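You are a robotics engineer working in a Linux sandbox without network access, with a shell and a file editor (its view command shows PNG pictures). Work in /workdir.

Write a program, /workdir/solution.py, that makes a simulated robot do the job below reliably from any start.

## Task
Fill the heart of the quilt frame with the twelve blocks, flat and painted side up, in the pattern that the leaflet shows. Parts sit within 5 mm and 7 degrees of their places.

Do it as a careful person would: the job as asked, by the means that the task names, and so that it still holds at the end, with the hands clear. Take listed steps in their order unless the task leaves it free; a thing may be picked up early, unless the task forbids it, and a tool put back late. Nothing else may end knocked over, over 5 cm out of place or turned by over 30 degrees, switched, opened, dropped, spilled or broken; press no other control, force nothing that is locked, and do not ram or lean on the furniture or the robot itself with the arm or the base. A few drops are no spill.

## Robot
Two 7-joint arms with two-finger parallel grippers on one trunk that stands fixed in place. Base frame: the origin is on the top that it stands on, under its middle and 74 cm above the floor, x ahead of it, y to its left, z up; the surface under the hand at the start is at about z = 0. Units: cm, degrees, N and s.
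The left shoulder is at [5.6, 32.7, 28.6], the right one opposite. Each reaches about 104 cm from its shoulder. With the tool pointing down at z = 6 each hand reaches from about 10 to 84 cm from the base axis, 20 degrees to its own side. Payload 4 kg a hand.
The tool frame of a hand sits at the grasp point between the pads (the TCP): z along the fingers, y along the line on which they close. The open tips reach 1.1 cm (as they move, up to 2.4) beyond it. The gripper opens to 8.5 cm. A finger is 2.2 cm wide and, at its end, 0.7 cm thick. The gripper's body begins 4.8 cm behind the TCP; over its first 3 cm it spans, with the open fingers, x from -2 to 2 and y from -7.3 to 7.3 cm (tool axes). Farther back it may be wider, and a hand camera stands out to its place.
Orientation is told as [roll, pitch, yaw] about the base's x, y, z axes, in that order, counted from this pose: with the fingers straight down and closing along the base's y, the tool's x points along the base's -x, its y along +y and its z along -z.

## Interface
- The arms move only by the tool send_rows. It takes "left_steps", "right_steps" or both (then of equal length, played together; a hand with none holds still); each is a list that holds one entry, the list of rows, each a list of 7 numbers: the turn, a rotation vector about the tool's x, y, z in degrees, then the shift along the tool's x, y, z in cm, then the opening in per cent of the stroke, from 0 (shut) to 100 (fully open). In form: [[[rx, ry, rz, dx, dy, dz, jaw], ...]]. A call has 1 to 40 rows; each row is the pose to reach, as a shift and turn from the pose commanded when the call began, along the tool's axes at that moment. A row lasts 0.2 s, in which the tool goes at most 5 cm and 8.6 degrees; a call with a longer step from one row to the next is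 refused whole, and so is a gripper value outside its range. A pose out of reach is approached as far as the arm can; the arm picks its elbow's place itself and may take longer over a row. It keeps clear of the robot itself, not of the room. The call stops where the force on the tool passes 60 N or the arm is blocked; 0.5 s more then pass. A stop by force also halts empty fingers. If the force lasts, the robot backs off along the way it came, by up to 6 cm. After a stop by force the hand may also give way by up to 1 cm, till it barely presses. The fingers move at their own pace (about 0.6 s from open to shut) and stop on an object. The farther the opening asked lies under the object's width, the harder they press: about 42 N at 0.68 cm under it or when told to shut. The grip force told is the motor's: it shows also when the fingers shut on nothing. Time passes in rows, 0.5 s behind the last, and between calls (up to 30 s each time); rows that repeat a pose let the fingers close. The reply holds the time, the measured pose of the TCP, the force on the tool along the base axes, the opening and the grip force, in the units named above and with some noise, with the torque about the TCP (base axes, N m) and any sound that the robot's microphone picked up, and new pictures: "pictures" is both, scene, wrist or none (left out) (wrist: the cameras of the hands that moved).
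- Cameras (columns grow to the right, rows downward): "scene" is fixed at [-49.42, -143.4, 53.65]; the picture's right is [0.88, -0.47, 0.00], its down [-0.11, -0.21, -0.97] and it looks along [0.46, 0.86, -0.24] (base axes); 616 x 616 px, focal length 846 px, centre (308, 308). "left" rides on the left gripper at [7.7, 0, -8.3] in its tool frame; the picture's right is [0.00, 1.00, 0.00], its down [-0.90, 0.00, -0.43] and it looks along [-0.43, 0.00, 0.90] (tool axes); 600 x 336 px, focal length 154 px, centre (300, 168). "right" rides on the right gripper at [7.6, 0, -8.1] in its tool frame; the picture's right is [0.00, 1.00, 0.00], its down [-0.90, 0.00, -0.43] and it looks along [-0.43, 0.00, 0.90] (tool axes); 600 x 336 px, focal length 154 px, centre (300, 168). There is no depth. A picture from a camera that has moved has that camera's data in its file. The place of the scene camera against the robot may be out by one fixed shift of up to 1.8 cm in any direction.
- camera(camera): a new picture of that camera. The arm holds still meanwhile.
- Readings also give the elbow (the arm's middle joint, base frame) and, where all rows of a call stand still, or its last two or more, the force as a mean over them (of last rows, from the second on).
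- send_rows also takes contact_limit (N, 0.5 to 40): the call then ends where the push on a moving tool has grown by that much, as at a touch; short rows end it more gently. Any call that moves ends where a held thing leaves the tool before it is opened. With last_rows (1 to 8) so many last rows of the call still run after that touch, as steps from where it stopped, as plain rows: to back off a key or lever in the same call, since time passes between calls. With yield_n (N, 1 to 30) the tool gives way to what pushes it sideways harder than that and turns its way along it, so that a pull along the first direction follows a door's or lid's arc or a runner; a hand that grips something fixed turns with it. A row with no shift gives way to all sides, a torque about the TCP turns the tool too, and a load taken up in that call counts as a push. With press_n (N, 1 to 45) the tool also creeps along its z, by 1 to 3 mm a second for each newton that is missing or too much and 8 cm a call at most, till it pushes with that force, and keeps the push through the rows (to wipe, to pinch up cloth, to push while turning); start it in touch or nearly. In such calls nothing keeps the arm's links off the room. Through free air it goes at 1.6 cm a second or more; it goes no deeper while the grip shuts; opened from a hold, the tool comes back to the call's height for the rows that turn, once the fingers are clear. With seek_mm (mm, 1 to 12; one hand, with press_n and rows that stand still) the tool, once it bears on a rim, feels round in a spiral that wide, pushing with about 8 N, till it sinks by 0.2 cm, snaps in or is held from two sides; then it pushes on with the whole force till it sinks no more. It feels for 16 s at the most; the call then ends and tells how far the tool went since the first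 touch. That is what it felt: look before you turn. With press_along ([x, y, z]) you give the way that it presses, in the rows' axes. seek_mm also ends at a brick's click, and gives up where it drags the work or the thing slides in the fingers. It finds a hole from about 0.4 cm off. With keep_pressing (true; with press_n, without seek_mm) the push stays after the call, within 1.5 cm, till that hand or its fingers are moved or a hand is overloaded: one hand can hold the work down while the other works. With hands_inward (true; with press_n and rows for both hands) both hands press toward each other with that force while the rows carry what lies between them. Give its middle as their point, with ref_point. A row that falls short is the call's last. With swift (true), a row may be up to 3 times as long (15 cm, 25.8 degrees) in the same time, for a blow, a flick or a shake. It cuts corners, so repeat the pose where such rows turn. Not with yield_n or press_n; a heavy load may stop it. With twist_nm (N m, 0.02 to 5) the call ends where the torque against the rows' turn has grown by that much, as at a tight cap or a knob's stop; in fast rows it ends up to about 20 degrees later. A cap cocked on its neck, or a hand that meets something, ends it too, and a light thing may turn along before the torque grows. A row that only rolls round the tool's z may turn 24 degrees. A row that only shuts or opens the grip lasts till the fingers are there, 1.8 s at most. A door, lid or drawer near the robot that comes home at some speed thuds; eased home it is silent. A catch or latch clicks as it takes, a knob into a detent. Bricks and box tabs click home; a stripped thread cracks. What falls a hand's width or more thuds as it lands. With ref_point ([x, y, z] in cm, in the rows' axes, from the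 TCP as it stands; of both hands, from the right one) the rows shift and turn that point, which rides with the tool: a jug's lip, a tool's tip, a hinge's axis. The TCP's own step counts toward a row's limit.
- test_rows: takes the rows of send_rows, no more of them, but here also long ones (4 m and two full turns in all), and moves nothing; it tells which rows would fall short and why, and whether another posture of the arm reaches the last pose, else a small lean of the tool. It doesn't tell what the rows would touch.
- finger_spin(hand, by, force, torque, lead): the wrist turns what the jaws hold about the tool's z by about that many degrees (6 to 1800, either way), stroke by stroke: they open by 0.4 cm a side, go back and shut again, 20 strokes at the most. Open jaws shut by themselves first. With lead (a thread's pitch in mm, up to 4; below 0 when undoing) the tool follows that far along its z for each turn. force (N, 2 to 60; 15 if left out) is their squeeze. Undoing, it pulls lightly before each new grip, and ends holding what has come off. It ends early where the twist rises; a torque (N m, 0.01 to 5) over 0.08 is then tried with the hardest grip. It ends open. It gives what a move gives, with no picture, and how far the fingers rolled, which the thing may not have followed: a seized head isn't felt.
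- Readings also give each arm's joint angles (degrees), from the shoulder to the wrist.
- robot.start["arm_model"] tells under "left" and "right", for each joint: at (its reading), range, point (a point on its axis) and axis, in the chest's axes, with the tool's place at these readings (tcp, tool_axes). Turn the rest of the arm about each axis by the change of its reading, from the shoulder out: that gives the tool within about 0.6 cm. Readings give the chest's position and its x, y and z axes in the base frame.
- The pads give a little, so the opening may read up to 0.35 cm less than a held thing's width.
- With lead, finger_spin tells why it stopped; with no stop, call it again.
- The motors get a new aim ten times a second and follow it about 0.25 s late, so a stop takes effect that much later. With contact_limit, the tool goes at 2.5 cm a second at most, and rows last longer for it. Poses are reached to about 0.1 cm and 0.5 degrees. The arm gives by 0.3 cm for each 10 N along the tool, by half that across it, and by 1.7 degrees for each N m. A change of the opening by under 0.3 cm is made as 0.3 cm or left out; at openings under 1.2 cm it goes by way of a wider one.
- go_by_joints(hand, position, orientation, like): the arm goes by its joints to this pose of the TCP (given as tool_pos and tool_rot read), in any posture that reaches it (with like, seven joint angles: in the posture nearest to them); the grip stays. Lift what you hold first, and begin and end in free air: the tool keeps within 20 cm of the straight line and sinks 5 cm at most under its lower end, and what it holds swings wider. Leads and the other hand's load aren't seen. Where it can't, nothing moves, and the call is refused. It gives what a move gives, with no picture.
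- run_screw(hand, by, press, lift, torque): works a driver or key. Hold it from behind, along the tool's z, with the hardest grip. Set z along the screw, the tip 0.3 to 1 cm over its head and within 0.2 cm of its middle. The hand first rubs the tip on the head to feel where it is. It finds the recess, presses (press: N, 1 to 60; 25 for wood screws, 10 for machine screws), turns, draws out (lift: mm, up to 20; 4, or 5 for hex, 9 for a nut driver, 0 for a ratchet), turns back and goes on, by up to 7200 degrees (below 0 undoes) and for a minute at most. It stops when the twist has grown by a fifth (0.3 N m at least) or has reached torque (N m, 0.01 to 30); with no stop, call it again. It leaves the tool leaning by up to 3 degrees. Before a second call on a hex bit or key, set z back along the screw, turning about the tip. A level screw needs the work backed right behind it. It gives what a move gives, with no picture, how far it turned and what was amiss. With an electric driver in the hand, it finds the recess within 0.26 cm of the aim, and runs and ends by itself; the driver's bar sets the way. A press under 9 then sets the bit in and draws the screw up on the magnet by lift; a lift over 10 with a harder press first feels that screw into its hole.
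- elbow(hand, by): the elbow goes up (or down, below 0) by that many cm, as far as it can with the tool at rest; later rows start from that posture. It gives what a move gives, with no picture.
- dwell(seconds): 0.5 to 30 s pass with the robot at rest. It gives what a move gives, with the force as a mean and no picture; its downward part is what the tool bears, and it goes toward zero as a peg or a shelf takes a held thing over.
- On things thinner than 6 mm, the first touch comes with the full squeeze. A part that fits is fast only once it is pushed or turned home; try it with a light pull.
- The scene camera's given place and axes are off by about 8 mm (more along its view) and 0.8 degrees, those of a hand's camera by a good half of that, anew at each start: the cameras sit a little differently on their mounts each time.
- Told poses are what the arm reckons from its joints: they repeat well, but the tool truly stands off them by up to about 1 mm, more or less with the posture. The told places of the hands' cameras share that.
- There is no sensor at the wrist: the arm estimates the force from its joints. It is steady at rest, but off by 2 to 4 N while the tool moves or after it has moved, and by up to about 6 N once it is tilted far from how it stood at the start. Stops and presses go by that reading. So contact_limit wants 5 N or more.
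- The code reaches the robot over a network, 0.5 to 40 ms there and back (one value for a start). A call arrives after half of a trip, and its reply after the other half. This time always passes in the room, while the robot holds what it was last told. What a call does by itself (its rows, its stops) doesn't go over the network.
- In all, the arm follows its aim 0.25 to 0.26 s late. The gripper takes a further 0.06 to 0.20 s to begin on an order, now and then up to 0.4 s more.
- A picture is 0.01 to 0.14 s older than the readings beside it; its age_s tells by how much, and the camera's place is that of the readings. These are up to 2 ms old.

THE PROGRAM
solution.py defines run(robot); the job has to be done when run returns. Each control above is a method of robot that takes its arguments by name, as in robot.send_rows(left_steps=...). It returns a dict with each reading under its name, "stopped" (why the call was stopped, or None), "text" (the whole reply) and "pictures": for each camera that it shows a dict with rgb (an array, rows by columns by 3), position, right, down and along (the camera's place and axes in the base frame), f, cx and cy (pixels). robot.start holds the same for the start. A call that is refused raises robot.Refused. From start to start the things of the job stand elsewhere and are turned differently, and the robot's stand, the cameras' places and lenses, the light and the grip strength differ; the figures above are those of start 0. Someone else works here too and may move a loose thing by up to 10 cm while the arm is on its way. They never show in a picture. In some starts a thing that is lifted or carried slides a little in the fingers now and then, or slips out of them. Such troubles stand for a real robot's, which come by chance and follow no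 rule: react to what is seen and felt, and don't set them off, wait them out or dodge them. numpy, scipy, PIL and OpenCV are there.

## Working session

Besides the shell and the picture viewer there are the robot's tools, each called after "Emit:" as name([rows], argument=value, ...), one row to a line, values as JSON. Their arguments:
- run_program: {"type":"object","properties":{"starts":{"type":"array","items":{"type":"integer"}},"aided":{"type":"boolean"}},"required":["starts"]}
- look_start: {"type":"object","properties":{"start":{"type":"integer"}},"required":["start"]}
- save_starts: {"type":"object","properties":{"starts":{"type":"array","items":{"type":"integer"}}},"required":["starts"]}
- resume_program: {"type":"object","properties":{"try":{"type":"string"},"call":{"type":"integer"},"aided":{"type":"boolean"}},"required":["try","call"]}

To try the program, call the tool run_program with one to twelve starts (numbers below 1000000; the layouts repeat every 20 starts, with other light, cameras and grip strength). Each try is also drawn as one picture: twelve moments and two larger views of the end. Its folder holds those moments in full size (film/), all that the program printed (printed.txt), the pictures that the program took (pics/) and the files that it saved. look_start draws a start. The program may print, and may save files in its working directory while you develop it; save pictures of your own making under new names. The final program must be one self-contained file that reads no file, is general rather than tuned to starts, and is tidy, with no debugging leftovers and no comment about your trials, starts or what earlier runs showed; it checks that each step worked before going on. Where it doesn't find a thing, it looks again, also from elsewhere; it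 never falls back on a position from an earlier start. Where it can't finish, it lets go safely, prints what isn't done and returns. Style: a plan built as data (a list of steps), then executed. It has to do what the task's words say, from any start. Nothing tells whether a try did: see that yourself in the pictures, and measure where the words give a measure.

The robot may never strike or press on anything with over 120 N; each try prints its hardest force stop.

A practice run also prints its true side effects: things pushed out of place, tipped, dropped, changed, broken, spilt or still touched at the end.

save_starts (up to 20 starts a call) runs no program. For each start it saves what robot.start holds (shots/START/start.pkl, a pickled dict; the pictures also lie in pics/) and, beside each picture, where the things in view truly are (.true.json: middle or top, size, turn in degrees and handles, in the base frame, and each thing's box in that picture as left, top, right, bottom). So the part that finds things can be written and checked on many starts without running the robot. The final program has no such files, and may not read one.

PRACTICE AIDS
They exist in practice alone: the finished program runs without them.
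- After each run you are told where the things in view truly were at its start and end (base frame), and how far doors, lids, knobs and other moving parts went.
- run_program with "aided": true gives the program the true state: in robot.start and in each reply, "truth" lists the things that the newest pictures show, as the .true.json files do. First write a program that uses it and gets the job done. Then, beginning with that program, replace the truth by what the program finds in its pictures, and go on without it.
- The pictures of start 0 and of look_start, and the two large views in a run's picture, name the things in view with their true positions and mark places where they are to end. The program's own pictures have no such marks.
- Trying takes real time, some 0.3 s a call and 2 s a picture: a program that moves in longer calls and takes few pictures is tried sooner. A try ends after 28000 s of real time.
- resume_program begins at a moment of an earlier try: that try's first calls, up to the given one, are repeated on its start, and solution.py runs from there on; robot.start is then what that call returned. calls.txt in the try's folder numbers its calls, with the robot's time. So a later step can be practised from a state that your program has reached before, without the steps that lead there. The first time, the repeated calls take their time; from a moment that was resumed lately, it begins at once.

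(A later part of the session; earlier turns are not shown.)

```bash
cd /workdir; mkdir -p tmp; cat > mont.py <<'E'
import pickle, numpy as np, cv2, json
def load(s): return pickle.load(open(f'shots/{s}/start.pkl','rb'))
for g in range(4):
    rows=[]
    for s in range(g*5,g*5+5):
        d=load(s)['pictures']
        sc=cv2.resize(d['scene']['rgb'],(336,336),interpolation=cv2.INTER_AREA)
        im=np.hstack([sc,cv2.resize(d['left']['rgb'],(600,336)),cv2.resize(d['right']['rgb'],(600,336))]).copy()
        cv2.putText(im,str(s),(5,25),0,1,(255,255,0),2)
        rows.append(im)
    cv2.imwrite(f'tmp/m{g}.png',np.vstack(rows)[:,:,::-1])
for s in range(20):
    d=load(s)
    th={}
    for c in ['scene','left','right']:
        for t in json.load(open(f'shots/{s}/pics/000_{c}.true.json'))['things']:
            th[(t['name'],tuple(t['centre']))]=t
    print('---',s,d['left_tool_pos'],d['left_tool_rot'],d['right_tool_pos'],d['right_tool_rot'],d['chest position'],[ (c,p['f'],p['rgb'].shape) for c,p in d['pictures'].items()])
    for t in th.values(): print('   ',t['name'],t['centre'],t['size'],t['yaw'],t['tilt'])
E
python3 mont.py
```

```text
--- 0 [42.18, 34.34, 33.96] [0.1, -0.1, -0.1] [53.51, -9.37, 27.48] [0.0, -0.1, 0.0] [-0.0, 0.0, 28.57] [('scene', 846.2, (616, 616, 3)), ('right', 154.1, (336, 600, 3)), ('left', 154.1, (336, 600, 3))]
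    quilt frame [36.8, 2.9, 1.8] [24.0, 22.0, 3.5] -88.0 0
    pink long wedge block [40.2, -15.9, 0.9] [13.1, 3.3, 1.8] 13.0 0
    pink long wedge block [34.0, 22.7, 0.9] [13.1, 3.3, 1.8] 159.0 0
    teal wide slant block [52.4, 36.6, 0.9] [9.7, 3.3, 1.8] 41.0 0
    teal wide slant block [26.5, -18.8, 0.9] [9.7, 3.3, 1.8] -70.0 0
    red short wedge block [37.1, -23.8, 0.9] [6.5, 3.3, 1.8] -27.0 0
    red short wedge block [29.7, 34.6, 0.9] [6.5, 3.3, 1.8] -95.0 0
    pink slim slant block [55.4, -27.1, 0.9] [6.7, 2.3, 1.8] -117.0 0
    pink slim slant block [33.0, 45.0, 0.9] [6.7, 2.3, 1.8] 167.0 0
    red square block [15.7, 27.3, 0.9] [3.3, 3.3, 1.8] 93.0 0
    white square block [17.5, -33.8, 0.9] [3.3, 3.3, 1.8] -64.0 0
    white square block [20.0, 36.5, 0.9] [3.3, 3.3, 1.8] -176.0 0
    red square block [39.5, -38.6, 0.9] [3.3, 3.3, 1.8] 79.0 0
    leaflet [63.2, 5.5, 13.3] [42.0, 19.3, 26.5] -90.0 0
--- 1 [34.76, 30.1, 27.61] [0.0, -0.1, 0.0] [37.44, -3.54, 32.33] [0.0, 0.0, 0.0] [0.0, 0.01, 28.54] [('scene', 846.2, (616, 616, 3)), ('right', 154.1, (336, 600, 3)), ('left', 154.1, (336, 600, 3))]
    quilt frame [39.6, 3.1, 1.8] [24.0, 22.0, 3.5] 92.0 0
    pink long wedge block [36.7, -14.7, 0.9] [13.1, 3.3, 1.8] 17.0 0
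    pink long wedge block [43.5, 25.8, 0.9] [13.1, 3.3, 1.8] 6.0 0
    teal wide slant block [34.3, 35.7, 0.9] [9.7, 3.3, 1.8] 3.0 0
    teal wide slant block [18.0, -36.6, 0.9] [9.7, 3.3, 1.8] -10.0 0
    red short wedge block [37.0, -31.5, 0.9] [6.5, 3.3, 1.8] -86.0 0
    red short wedge block [25.3, 25.8, 0.9] [6.5, 3.3, 1.8] -157.0 0
    pink slim slant block [23.7, -15.8, 0.9] [6.7, 2.3, 1.8] 84.0 0
    pink slim slant block [51.0, 35.2, 0.9] [6.7, 2.3, 1.8] 167.0 0
    red square block [8.6, 23.5, 0.9] [3.3, 3.3, 1.8] 176.0 0
    white square block [30.0, -23.9, 0.9] [3.3, 3.3, 1.8] -135.0 0
    white square block [58.5, 38.9, 0.9] [3.3, 3.3, 1.8] -79.0 0
    red square block [42.8, -23.4, 0.9] [3.3, 3.3, 1.8] -157.0 0
    leaflet [62.9, 3.7, 13.3] [42.0, 19.3, 26.5] -91.0 0
--- 2 [22.97, 29.82, 25.4] [0.0, 0.0, 0.1] [37.49, 2.91, 27.81] [0.1, 0.0, 0.0] [0.01, 0.01, 28.6] [('scene', 846.2, (616, 616, 3)), ('right', 154.1, (336, 600, 3)), ('left', 154.1, (336, 600, 3))]
    quilt frame [24.6, 2.3, 1.8] [24.0, 22.0, 3.5] 79.0 0
    pink long wedge block [41.9, -24.7, 0.9] [13.1, 3.3, 1.8] 90.0 0
    pink long wedge block [41.8, 24.0, 0.9] [13.1, 3.3, 1.8] 144.0 0
    teal wide slant block [45.9, 42.1, 0.9] [9.7, 3.3, 1.8] -112.0 0
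    teal wide slant block [16.0, -36.9, 0.9] [9.7, 3.3, 1.8] 92.0 0
    red short wedge block [32.8, -34.3, 0.9] [6.5, 3.3, 1.8] 171.0 0
    red short wedge block [25.6, 25.4, 0.9] [6.5, 3.3, 1.8] 76.0 0
    pink slim slant block [31.7, -18.7, 0.9] [6.7, 2.3, 1.8] 24.0 0
    pink slim slant block [56.5, 34.5, 0.9] [6.7, 2.3, 1.8] 22.0 0
    red square block [17.2, 35.1, 0.9] [3.3, 3.3, 1.8] 112.0 0
    white square block [49.3, -18.6, 0.9] [3.3, 3.3, 1.8] 29.0 0
    white square block [25.0, 35.4, 0.9] [3.3, 3.3, 1.8] -98.0 0
    red square block [33.0, -27.5, 0.9] [3.3, 3.3, 1.8] -65.0 0
    leaflet [61.6, 7.9, 13.3] [42.0, 19.3, 26.5] -89.0 0
--- 3 [33.5, 31.5, 29.69] [0.0, -0.1, -0.1] [37.53, 2.93, 34.54] [0.0, 0.0, 0.0] [0.01, 0.0, 28.59] [('scene', 846.2, (616, 616, 3)), ('right', 154.1, (336, 600, 3)), ('left', 154.1, (336, 600, 3))]
    quilt frame [34.8, 5.6, 1.8] [24.0, 22.0, 3.5] -100.0 0
    pink long wedge block [41.2, -18.1, 0.9] [13.1, 3.3, 1.8] 75.0 0
    pink long wedge block [40.7, 23.7, 0.9] [13.1, 3.3, 1.8] 176.0 0
    teal wide slant block [41.9, 40.6, 0.9] [9.7, 3.3, 1.8] 22.0 0
    teal wide slant block [27.1, -16.0, 0.9] [9.7, 3.3, 1.8] 176.0 0
    red short wedge block [49.7, -26.3, 0.9] [6.5, 3.3, 1.8] -41.0 0
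    red short wedge block [26.2, 28.9, 0.9] [6.5, 3.3, 1.8] -125.0 0
    pink slim slant block [22.3, -30.6, 0.9] [6.7, 2.3, 1.8] -16.0 0
    pink slim slant block [39.7, 32.3, 0.9] [6.7, 2.3, 1.8] -93.0 0
    red square block [14.6, 21.2, 0.9] [3.3, 3.3, 1.8] 47.0 0
    white square block [39.7, -34.5, 0.9] [3.3, 3.3, 1.8] 74.0 0
    white square block [17.0, 42.7, 0.9] [3.3, 3.3, 1.8] -111.0 0
    red square block [21.2, -22.8, 0.9] [3.3, 3.3, 1.8] -34.0 0
    leaflet [61.7, 1.8, 13.3] [42.0, 19.3, 26.5] -92.0 0
--- 4 [36.92, 27.39, 31.74] [0.0, -0.1, 0.0] [45.67, -5.59, 26.08] [0.0, 0.0, 0.0] [0.01, -0.0, 28.59] [('scene', 846.2, (616, 616, 3)), ('right', 154.1, (336, 600, 3)), ('left', 154.1, (336, 600, 3))]
    quilt frame [39.0, 7.2, 1.8] [24.0, 22.0, 3.5] -90.0 0
    pink long wedge block [34.3, -31.0, 0.9] [13.1, 3.3, 1.8] 104.0 0
    pink long wedge block [39.2, 25.1, 0.9] [13.1, 3.3, 1.8] 3.0 0
    teal wide slant block [51.7, 34.2, 0.9] [9.7, 3.3, 1.8] 175.0 0
    teal wide slant block [15.5, -4.7, 0.9] [9.7, 3.3, 1.8] -157.0 0
    red short wedge block [19.6, -25.3, 0.9] [6.5, 3.3, 1.8] -24.0 0
    red short wedge block [46.8, 44.2, 0.9] [6.5, 3.3, 1.8] 91.0 0
    pink slim slant block [56.1, -21.7, 0.9] [6.7, 2.3, 1.8] 120.0 0
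    pink slim slant block [25.2, 34.6, 0.9] [6.7, 2.3, 1.8] 78.0 0
    red square block [15.2, 24.9, 0.9] [3.3, 3.3, 1.8] 42.0 0
    white square block [32.8, -11.9, 0.9] [3.3, 3.3, 1.8] -36.0 0
    white square block [36.8, 41.2, 0.9] [3.3, 3.3, 1.8] 141.0 0
    red square block [51.0, -32.3, 0.9] [3.3, 3.3, 1.8] 113.0 0
    leaflet [63.2, 5.5, 13.3] [42.0, 19.3, 26.5] -90.0 0
--- 5 [43.86, 46.32, 35.32] [0.1, -0.1, 0.0] [37.61, 0.32, 33.16] [0.0, 0.0, 0.0] [-0.0, 0.0, 28.59] [('scene', 768.1, (616, 616, 3)), ('right', 154.1, (336, 600, 3)), ('left', 154.1, (336, 600, 3))]
    quilt frame [27.5, 30.5, 1.8] [24.0, 22.0, 3.5] -92.0 0
    pink long wedge block [36.8, 8.2, 0.9] [13.1, 3.3, 1.8] -85.0 0
    pink long wedge block [32.5, 48.6, 0.9] [13.1, 3.3, 1.8] -174.0 0
    teal wide slant block [34.2, 61.4, 0.9] [9.7, 3.3, 1.8] 96.0 0
    teal wide slant block [21.7, 8.8, 0.9] [9.7, 3.3, 1.8] -176.0 0
    red short wedge block [37.9, -7.5, 0.9] [6.5, 3.3, 1.8] 12.0 0
    red short wedge block [4.7, 65.4, 0.9] [6.5, 3.3, 1.8] -124.0 0
    pink slim slant block [24.7, -3.7, 0.9] [6.7, 2.3, 1.8] -106.0 0
    pink slim slant block [42.6, 58.2, 0.9] [6.7, 2.3, 1.8] -158.0 0
    red square block [17.5, 54.8, 0.9] [3.3, 3.3, 1.8] -97.0 0
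    white square block [42.7, 0.2, 0.9] [3.3, 3.3, 1.8] -81.0 0
    white square block [24.0, 63.9, 0.9] [3.3, 3.3, 1.8] -146.0 0
    red square block [25.8, -14.4, 0.9] [3.3, 3.3, 1.8] -101.0 0
    leaflet [56.6, 28.7, 13.3] [42.0, 19.3, 26.5] -93.0 0
    white arrow feather [35.0, -20.1, 0.5] [7.6, 4.4, 1.0] 8.0 0
    brown arrow head [23.9, -21.3, 0.5] [5.8, 4.4, 1.0] -15.0 0
--- 6 [22.43, 30.29, 27.16] [0.2, 0.0, 0.1] [37.64, 0.76, 32.16] [0.1, 0.0, 0.0] [-0.01, 0.01, 28.57] [('scene', 841.2, (616, 616, 3)), ('right', 154.1, (336, 600, 3)), ('left', 154.1, (336, 600, 3))]
    quilt frame [33.3, 10.3, 1.8] [24.0, 22.0, 3.5] -86.0 0
    pink long wedge block [34.0, -16.4, 0.9] [13.1, 3.3, 1.8] 161.0 0
    pink long wedge block [43.7, 28.5, 0.9] [13.1, 3.3, 1.8] -11.0 0
    teal wide slant block [48.5, 38.4, 0.9] [9.7, 3.3, 1.8] -75.0 0
    teal wide slant block [52.0, -23.5, 0.9] [9.7, 3.3, 1.8] -118.0 0
    red short wedge block [32.6, -33.1, 0.9] [6.5, 3.3, 1.8] 98.0 0
    red short wedge block [21.4, 28.4, 0.9] [6.5, 3.3, 1.8] -91.0 0
    pink slim slant block [39.4, -31.0, 0.9] [6.7, 2.3, 1.8] -109.0 0
    pink slim slant block [25.6, 42.6, 0.9] [6.7, 2.3, 1.8] 68.0 0
    red square block [33.0, 32.5, 0.9] [3.3, 3.3, 1.8] -166.0 0
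    white square block [20.3, -15.7, 0.9] [3.3, 3.3, 1.8] 179.0 0
    white square block [37.3, 41.6, 0.9] [3.3, 3.3, 1.8] 167.0 0
    red square block [44.3, -13.4, 0.9] [3.3, 3.3, 1.8] -175.0 0
    leaflet [63.2, 5.5, 13.3] [42.0, 19.3, 26.5] -90.0 0
--- 7 [16.74, 66.24, 35.6] [0.0, 0.0, 0.0] [37.64, 1.4, 32.68] [0.0, -0.1, 0.0] [-0.0, -0.0, 28.6] [('scene', 846.2, (616, 616, 3)), ('right', 154.1, (336, 600, 3)), ('left', 154.1, (336, 600, 3))]
    quilt frame [16.0, 55.8, 1.8] [24.0, 22.0, 3.5] -177.0 0
    pink long wedge block [53.8, 11.9, 0.9] [13.1, 3.3, 1.8] -100.0 0
    pink long wedge block [43.1, 56.8, 0.9] [13.1, 3.3, 1.8] 173.0 0
    teal wide slant block [59.8, 79.3, 0.9] [9.7, 3.3, 1.8] 5.0 0
    teal wide slant block [41.0, 12.7, 0.9] [9.7, 3.3, 1.8] 71.0 0
    red short wedge block [31.0, 3.4, 0.9] [6.5, 3.3, 1.8] -87.0 0
    red short wedge block [44.9, 41.4, 0.9] [6.5, 3.3, 1.8] 88.0 0
    pink slim slant block [24.8, 24.6, 0.9] [6.7, 2.3, 1.8] -11.0 0
    pink slim slant block [16.7, 73.5, 0.9] [6.7, 2.3, 1.8] 50.0 0
    red square block [34.5, 67.0, 0.9] [3.3, 3.3, 1.8] 7.0 0
    white square block [32.3, 22.7, 0.9] [3.3, 3.3, 1.8] -85.0 0
    white square block [31.8, 75.0, 0.9] [3.3, 3.3, 1.8] -5.0 0
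    red square block [38.6, 29.9, 0.9] [3.3, 3.3, 1.8] 104.0 0
    white arrow feather [40.0, -5.1, 0.5] [7.6, 4.4, 1.0] 8.0 0
    brown arrow head [28.9, -6.3, 0.5] [5.8, 4.4, 1.0] -15.0 0
    white arrow shaft [35.8, -14.0, 1.2] [20.0, 1.6, 2.3] 0.0 0
--- 8 [36.39, 50.77, 35.7] [0.0, 0.0, 0.0] [37.17, 5.69, 27.72] [0.0, 0.0, 0.1] [-0.0, -0.01, 28.58] [('scene', 717.8, (616, 616, 3)), ('right', 154.1, (336, 600, 3)), ('left', 154.1, (336, 600, 3))]
    quilt frame [30.7, 14.2, 1.8] [24.0, 22.0, 3.5] -98.0 0
    pink long wedge block [34.5, -21.6, 0.9] [13.1, 3.3, 1.8] -90.0 0
    pink long wedge block [41.7, 31.6, 0.9] [13.1, 3.3, 1.8] 179.0 0
    teal wide slant block [48.7, 51.6, 0.9] [9.7, 3.3, 1.8] 142.0 0
    teal wide slant block [26.5, -6.1, 0.9] [9.7, 3.3, 1.8] -55.0 0
    red short wedge block [44.6, -18.1, 0.9] [6.5, 3.3, 1.8] -153.0 0
    red short wedge block [32.9, 42.3, 0.9] [6.5, 3.3, 1.8] 160.0 0
    pink slim slant block [24.0, -26.4, 0.9] [6.7, 2.3, 1.8] -13.0 0
    pink slim slant block [17.6, 32.9, 0.9] [6.7, 2.3, 1.8] 74.0 0
    red square block [54.8, 34.6, 0.9] [3.3, 3.3, 1.8] 161.0 0
    white square block [38.9, -10.9, 0.9] [3.3, 3.3, 1.8] 48.0 0
    white square block [43.5, 42.2, 0.9] [3.3, 3.3, 1.8] 139.0 0
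    leaflet [61.2, 7.7, 13.3] [42.0, 19.3, 26.5] -92.0 0
--- 9 [30.37, 34.49, 29.18] [-0.2, -0.1, -0.1] [37.6, -1.5, 33.87] [0.0, 0.0, 0.0] [0.01, 0.0, 28.57] [('scene', 577.7, (616, 616, 3)), ('right', 154.1, (336, 600, 3)), ('left', 154.1, (336, 600, 3))]
    quilt frame [37.5, 3.9, 1.8] [24.0, 22.0, 3.5] -88.0 0
    pink long wedge block [9.8, -16.4, 0.9] [13.1, 3.3, 1.8] 50.0 0
    pink long wedge block [35.0, 21.0, 0.9] [13.1, 3.3, 1.8] -176.0 0
    teal wide slant block [30.1, 39.9, 0.9] [9.7, 3.3, 1.8] -77.0 0
    teal wide slant block [27.0, -16.2, 0.9] [9.7, 3.3, 1.8] -142.0 0
    red short wedge block [56.6, -23.0, 0.9] [6.5, 3.3, 1.8] -66.0 0
    red short wedge block [18.2, 31.2, 0.9] [6.5, 3.3, 1.8] -136.0 0
    pink slim slant block [26.3, -30.4, 0.9] [6.7, 2.3, 1.8] 143.0 0
    pink slim slant block [58.7, 38.9, 0.9] [6.7, 2.3, 1.8] 120.0 0
    red square block [29.7, 28.6, 0.9] [3.3, 3.3, 1.8] 58.0 0
    white square block [41.0, -14.7, 0.9] [3.3, 3.3, 1.8] 175.0 0
    white square block [46.0, 33.6, 0.9] [3.3, 3.3, 1.8] 177.0 0
    red square block [47.4, -28.7, 0.9] [3.3, 3.3, 1.8] -20.0 0
    leaflet [61.2, 8.3, 13.3] [42.0, 19.3, 26.5] -89.0 0
--- 10 [28.05, 36.4, 26.41] [0.0, 0.1, -0.1] [37.58, 1.89, 35.55] [0.0, 0.0, 0.0] [0.01, -0.0, 28.59] [('scene', 505.7, (616, 616, 3)), ('right', 154.1, (336, 600, 3)), ('left', 154.1, (336, 600, 3))]
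    quilt frame [20.5, 9.7, 1.8] [24.0, 22.0, 3.5] -87.0 0
    pink long wedge block [36.3, -32.4, 0.9] [13.1, 3.3, 1.8] 166.0 0
    pink long wedge block [1.9, 49.9, 0.9] [13.1, 3.3, 1.8] -16.0 0
    teal wide slant block [36.1, 46.6, 0.9] [9.7, 3.3, 1.8] -117.0 0
    teal wide slant block [12.7, -7.3, 0.9] [9.7, 3.3, 1.8] 170.0 0
    red short wedge block [29.3, -17.5, 0.9] [6.5, 3.3, 1.8] 106.0 0
    red short wedge block [1.6, 22.7, 0.9] [6.5, 3.3, 1.8] -21.0 0
    pink slim slant block [14.3, -15.8, 0.9] [6.7, 2.3, 1.8] 120.0 0
    pink slim slant block [27.1, 43.1, 0.9] [6.7, 2.3, 1.8] -11.0 0
    red square block [21.2, 26.6, 0.9] [3.3, 3.3, 1.8] -86.0 0
    white square block [7.2, -21.8, 0.9] [3.3, 3.3, 1.8] 121.0 0
    white square block [29.9, 35.3, 0.9] [3.3, 3.3, 1.8] 160.0 0
    red square block [46.1, -20.3, 0.9] [3.3, 3.3, 1.8] 38.0 0
    leaflet [44.3, 6.5, 13.3] [42.0, 19.3, 26.5] -90.0 0
--- 11 [29.67, 35.13, 34.45] [0.0, 0.0, 0.0] [37.49, 3.27, 33.15] [0.0, 0.0, 0.0] [0.01, 0.01, 28.58] [('scene', 846.2, (616, 616, 3)), ('right', 154.1, (336, 600, 3)), ('left', 154.1, (336, 600, 3))]
    quilt frame [36.4, 4.6, 1.8] [24.0, 22.0, 3.5] -89.0 0
    pink long wedge block [39.0, -18.2, 0.9] [13.1, 3.3, 1.8] 89.0 0
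    pink long wedge block [31.7, 25.6, 0.9] [13.1, 3.3, 1.8] 157.0 0
    teal wide slant block [45.4, 42.0, 0.9] [9.7, 3.3, 1.8] -138.0 0
    teal wide slant block [18.0, -6.9, 0.9] [9.7, 3.3, 1.8] -164.0 0
    red short wedge block [53.4, -24.7, 0.9] [6.5, 3.3, 1.8] -92.0 0
    red short wedge block [28.0, 39.9, 0.9] [6.5, 3.3, 1.8] -85.0 0
    pink slim slant block [31.8, -24.8, 0.9] [6.7, 2.3, 1.8] 97.0 0
    pink slim slant block [47.1, 29.2, 0.9] [6.7, 2.3, 1.8] -142.0 0
    red square block [19.2, 27.8, 0.9] [3.3, 3.3, 1.8] 96.0 0
    white square block [32.4, -38.4, 0.9] [3.3, 3.3, 1.8] 139.0 0
    white square block [16.9, 39.9, 0.9] [3.3, 3.3, 1.8] -109.0 0
    red square block [28.8, -18.0, 0.9] [3.3, 3.3, 1.8] -96.0 0
    leaflet [63.0, 5.7, 13.3] [42.0, 19.3, 26.5] -90.0 0
--- 12 [33.04, 31.93, 25.24] [0.0, -0.1, -0.2] [37.56, 2.23, 33.44] [0.0, 0.0, 0.1] [-0.01, -0.0, 28.57] [('scene', 572.3, (616, 616, 3)), ('right', 154.1, (336, 600, 3)), ('left', 154.1, (336, 600, 3))]
    quilt frame [34.4, 6.7, 1.8] [24.0, 22.0, 3.5] -86.0 0
    pink long wedge block [42.0, -20.3, 0.9] [13.1, 3.3, 1.8] 9.0 0
    pink long wedge block [41.9, 23.0, 0.9] [13.1, 3.3, 1.8] -179.0 0
    teal wide slant block [34.1, 38.3, 0.9] [9.7, 3.3, 1.8] 90.0 0
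    teal wide slant block [26.8, -18.5, 0.9] [9.7, 3.3, 1.8] 21.0 0
    red short wedge block [32.7, -27.4, 0.9] [6.5, 3.3, 1.8] 170.0 0
    red short wedge block [56.3, 47.1, 0.9] [6.5, 3.3, 1.8] 17.0 0
    pink slim slant block [46.1, -35.7, 0.9] [6.7, 2.3, 1.8] -11.0 0
    pink slim slant block [61.4, 35.2, 0.9] [6.7, 2.3, 1.8] 51.0 0
    red square block [11.7, 19.4, 0.9] [3.3, 3.3, 1.8] 137.0 0
    white square block [17.8, -31.0, 0.9] [3.3, 3.3, 1.8] -81.0 0
    white square block [25.1, 28.3, 0.9] [3.3, 3.3, 1.8] 162.0 0
    red square block [49.0, -28.9, 0.9] [3.3, 3.3, 1.8] -103.0 0
    leaflet [61.3, 1.9, 13.3] [42.0, 19.3, 26.5] -90.0 0
--- 13 [33.57, 31.41, 33.53] [0.0, 0.0, 0.0] [37.51, -3.44, 28.67] [0.0, -0.1, 0.0] [-0.0, 0.01, 28.58] [('scene', 846.2, (616, 616, 3)), ('right', 154.1, (336, 600, 3)), ('left', 154.1, (336, 600, 3))]
    quilt frame [36.0, 2.9, 1.8] [24.0, 22.0, 3.5] -84.0 0
    pink long wedge block [54.6, -18.8, 0.9] [13.1, 3.3, 1.8] -9.0 0
    pink long wedge block [41.7, 21.3, 0.9] [13.1, 3.3, 1.8] 179.0 0
    teal wide slant block [17.2, 42.5, 0.9] [9.7, 3.3, 1.8] 2.0 0
    teal wide slant block [14.2, -12.0, 0.9] [9.7, 3.3, 1.8] 0.0 0
    red short wedge block [36.8, -22.6, 0.9] [6.5, 3.3, 1.8] 91.0 0
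    red short wedge block [26.5, 28.0, 0.9] [6.5, 3.3, 1.8] 169.0 0
    pink slim slant block [20.8, -34.8, 0.9] [6.7, 2.3, 1.8] -59.0 0
    pink slim slant block [32.2, 41.7, 0.9] [6.7, 2.3, 1.8] -114.0 0
    red square block [29.0, 20.8, 0.9] [3.3, 3.3, 1.8] -3.0 0
    white square block [32.2, -33.2, 0.9] [3.3, 3.3, 1.8] -105.0 0
    white square block [38.7, 29.4, 0.9] [3.3, 3.3, 1.8] -60.0 0
    red square block [43.6, -17.2, 0.9] [3.3, 3.3, 1.8] 77.0 0
    leaflet [61.7, 7.7, 13.3] [42.0, 19.3, 26.5] -89.0 0
--- 14 [43.29, 61.58, 30.11] [0.0, 0.0, 0.0] [37.53, 2.45, 29.92] [0.0, 0.0, -0.1] [0.02, 0.0, 28.58] [('scene', 505.1, (616, 616, 3)), ('right', 154.1, (336, 600, 3)), ('left', 154.1, (336, 600, 3))]
    quilt frame [36.1, 34.8, 1.8] [24.0, 22.0, 3.5] -83.0 0
    pink long wedge block [17.7, 9.6, 0.9] [13.1, 3.3, 1.8] 18.0 0
    pink long wedge block [32.7, 54.6, 0.9] [13.1, 3.3, 1.8] 178.0 0
    teal wide slant block [33.7, 67.6, 0.9] [9.7, 3.3, 1.8] 112.0 0
    teal wide slant block [16.9, 26.8, 0.9] [9.7, 3.3, 1.8] -167.0 0
    red short wedge block [43.4, 2.7, 0.9] [6.5, 3.3, 1.8] 43.0 0
    red short wedge block [11.7, 65.1, 0.9] [6.5, 3.3, 1.8] -51.0 0
    pink slim slant block [32.1, 0.5, 0.9] [6.7, 2.3, 1.8] -87.0 0
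    pink slim slant block [46.3, 72.1, 0.9] [6.7, 2.3, 1.8] 93.0 0
    red square block [53.5, 66.2, 0.9] [3.3, 3.3, 1.8] 148.0 0
    white square block [28.9, 14.2, 0.9] [3.3, 3.3, 1.8] 117.0 0
    white square block [22.2, 65.6, 0.9] [3.3, 3.3, 1.8] -41.0 0
    red square block [40.2, 16.7, 0.9] [3.3, 3.3, 1.8] 66.0 0
    white arrow feather [40.0, -15.1, 0.5] [7.6, 4.4, 1.0] 8.0 0
    brown arrow head [28.9, -16.3, 0.5] [5.8, 4.4, 1.0] -15.0 0
    white arrow shaft [35.8, -24.0, 1.2] [20.0, 1.6, 2.3] 0.0 0
--- 15 [42.08, 46.48, 26.64] [0.0, 0.0, 0.0] [37.49, 2.51, 30.43] [0.0, 0.0, 0.1] [-0.0, -0.01, 28.58] [('scene', 561.5, (616, 616, 3)), ('right', 154.1, (336, 600, 3)), ('left', 154.1, (336, 600, 3))]
    quilt frame [33.8, 14.5, 1.8] [24.0, 22.0, 3.5] -107.0 0
    pink long wedge block [14.4, -19.2, 0.9] [13.1, 3.3, 1.8] 123.0 0
    pink long wedge block [43.3, 33.1, 0.9] [13.1, 3.3, 1.8] 178.0 0
    teal wide slant block [42.9, 48.3, 0.9] [9.7, 3.3, 1.8] -14.0 0
    teal wide slant block [38.5, -7.6, 0.9] [9.7, 3.3, 1.8] -158.0 0
    red short wedge block [38.3, -19.0, 0.9] [6.5, 3.3, 1.8] 44.0 0
    red short wedge block [15.4, 34.8, 0.9] [6.5, 3.3, 1.8] 142.0 0
    pink slim slant block [19.4, -7.2, 0.9] [6.7, 2.3, 1.8] -85.0 0
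    pink slim slant block [30.9, 47.1, 0.9] [6.7, 2.3, 1.8] -173.0 0
    red square block [29.4, 53.9, 0.9] [3.3, 3.3, 1.8] 158.0 0
    white square block [50.6, -12.1, 0.9] [3.3, 3.3, 1.8] 158.0 0
    white square block [38.3, 41.4, 0.9] [3.3, 3.3, 1.8] 110.0 0
    red square block [30.7, -16.8, 0.9] [3.3, 3.3, 1.8] -106.0 0
    leaflet [62.5, 16.5, 13.3] [42.0, 19.3, 26.5] -90.0 0
--- 16 [42.12, 34.36, 29.43] [0.0, -0.1, -0.1] [37.63, 0.39, 34.43] [0.0, 0.0, 0.0] [-0.0, 0.0, 28.59] [('scene', 835.2, (616, 616, 3)), ('right', 154.1, (336, 600, 3)), ('left', 154.1, (336, 600, 3))]
    quilt frame [36.9, 5.2, 1.8] [24.0, 22.0, 3.5] -83.0 0
    pink long wedge block [46.9, -20.6, 0.9] [13.1, 3.3, 1.8] 92.0 0
    pink long wedge block [41.6, 36.0, 0.9] [13.1, 3.3, 1.8] -95.0 0
    teal wide slant block [60.8, 41.1, 0.9] [9.7, 3.3, 1.8] -20.0 0
    teal wide slant block [16.9, -26.7, 0.9] [9.7, 3.3, 1.8] 86.0 0
    red short wedge block [37.5, -26.2, 0.9] [6.5, 3.3, 1.8] 171.0 0
    red short wedge block [33.6, 40.4, 0.9] [6.5, 3.3, 1.8] 34.0 0
    pink slim slant block [17.7, -14.6, 0.9] [6.7, 2.3, 1.8] 135.0 0
    pink slim slant block [16.0, 19.9, 0.9] [6.7, 2.3, 1.8] -80.0 0
    red square block [25.6, 22.5, 0.9] [3.3, 3.3, 1.8] 88.0 0
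    white square block [20.2, -37.9, 0.9] [3.3, 3.3, 1.8] -113.0 0
    white square block [22.3, 35.9, 0.9] [3.3, 3.3, 1.8] 173.0 0
    red square block [54.0, -26.5, 0.9] [3.3, 3.3, 1.8] 166.0 0
    leaflet [61.9, 6.9, 13.3] [42.0, 19.3, 26.5] -88.0 0
--- 17 [48.48, 50.73, 27.19] [0.0, 0.0, 0.0] [37.25, 5.35, 30.38] [0.0, 0.0, 0.0] [-0.0, -0.02, 28.58] [('scene', 248.9, (616, 616, 3)), ('right', 154.1, (336, 600, 3)), ('left', 154.1, (336, 600, 3))]
    quilt frame [33.1, 20.3, 1.8] [24.0, 22.0, 3.5] -81.0 0
    pink long wedge block [33.3, -8.8, 0.9] [13.1, 3.3, 1.8] -177.0 0
    pink long wedge block [34.9, 59.1, 0.9] [13.1, 3.3, 1.8] -150.0 0
    teal wide slant block [40.3, 43.9, 0.9] [9.7, 3.3, 1.8] -77.0 0
    teal wide slant block [42.4, -18.9, 0.9] [9.7, 3.3, 1.8] 145.0 0
    red short wedge block [20.7, -20.4, 0.9] [6.5, 3.3, 1.8] 108.0 0
    red short wedge block [26.0, 48.4, 0.9] [6.5, 3.3, 1.8] -98.0 0
    pink slim slant block [13.5, 12.2, 0.9] [6.7, 2.3, 1.8] 117.0 0
    red square block [58.6, 49.9, 0.9] [3.3, 3.3, 1.8] 57.0 0
    white square block [48.4, -6.1, 0.9] [3.3, 3.3, 1.8] 79.0 0
    white square block [16.5, 41.5, 0.9] [3.3, 3.3, 1.8] -133.0 0
    red square block [29.4, -20.0, 0.9] [3.3, 3.3, 1.8] 23.0 0
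    leaflet [58.2, 20.5, 13.3] [42.0, 19.3, 26.5] -90.0 0
--- 18 [36.82, 40.01, 34.32] [0.0, -0.1, 0.0] [37.35, 4.33, 28.71] [0.0, 0.0, 0.1] [-0.02, 0.01, 28.57] [('scene', 256.6, (616, 616, 3)), ('right', 154.1, (336, 600, 3)), ('left', 154.1, (336, 600, 3))]
    quilt frame [36.7, 5.2, 1.8] [24.0, 22.0, 3.5] -99.0 0
    pink long wedge block [43.1, -16.5, 0.9] [13.1, 3.3, 1.8] 28.0 0
    pink long wedge block [41.7, 22.7, 0.9] [13.1, 3.3, 1.8] -180.0 0
    teal wide slant block [47.6, 41.5, 0.9] [9.7, 3.3, 1.8] -10.0 0
    teal wide slant block [28.3, -12.5, 0.9] [9.7, 3.3, 1.8] -169.0 0
    red short wedge block [62.7, -23.5, 0.9] [6.5, 3.3, 1.8] 135.0 0
    red short wedge block [36.8, 42.7, 0.9] [6.5, 3.3, 1.8] -112.0 0
    pink slim slant block [42.7, -31.4, 0.9] [6.7, 2.3, 1.8] 0.0 0
    pink slim slant block [29.5, 27.2, 0.9] [6.7, 2.3, 1.8] -85.0 0
    red square block [22.2, 28.5, 0.9] [3.3, 3.3, 1.8] -19.0 0
    white square block [28.2, -38.6, 0.9] [3.3, 3.3, 1.8] 32.0 0
    white square block [42.0, 31.2, 0.9] [3.3, 3.3, 1.8] -156.0 0
    red square block [18.2, -9.5, 0.9] [3.3, 3.3, 1.8] -170.0 0
    leaflet [61.6, 4.1, 13.3] [42.0, 19.3, 26.5] -88.0 0
--- 19 [35.18, 41.38, 35.73] [-0.1, -0.1, 0.0] [37.51, 2.78, 34.82] [0.1, 0.0, 0.1] [0.01, -0.0, 28.58] [('scene', 846.2, (616, 616, 3)), ('right', 154.1, (336, 600, 3)), ('left', 154.1, (336, 600, 3))]
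    quilt frame [31.5, 10.4, 1.8] [24.0, 22.0, 3.5] -83.0 0
    pink long wedge block [39.9, -23.4, 0.9] [13.1, 3.3, 1.8] -93.0 0
    pink long wedge block [33.5, 48.4, 0.9] [13.1, 3.3, 1.8] -19.0 0
    teal wide slant block [38.1, 32.7, 0.9] [9.7, 3.3, 1.8] 93.0 0
    teal wide slant block [12.1, -3.3, 0.9] [9.7, 3.3, 1.8] -158.0 0
    red short wedge block [7.2, -21.0, 0.9] [6.5, 3.3, 1.8] 120.0 0
    red short wedge block [3.0, 24.2, 0.9] [6.5, 3.3, 1.8] -22.0 0
    pink slim slant block [19.4, -25.7, 0.9] [6.7, 2.3, 1.8] -116.0 0
    pink slim slant block [28.0, 33.5, 0.9] [6.7, 2.3, 1.8] -55.0 0
    red square block [44.3, 28.5, 0.9] [3.3, 3.3, 1.8] 15.0 0
    white square block [16.9, -18.6, 0.9] [3.3, 3.3, 1.8] 14.0 0
    white square block [43.7, 40.8, 0.9] [3.3, 3.3, 1.8] -165.0 0
    red square block [23.9, -10.5, 0.9] [3.3, 3.3, 1.8] -27.0 0
    leaflet [58.2, 10.5, 13.3] [42.0, 19.3, 26.5] -90.0 0
```

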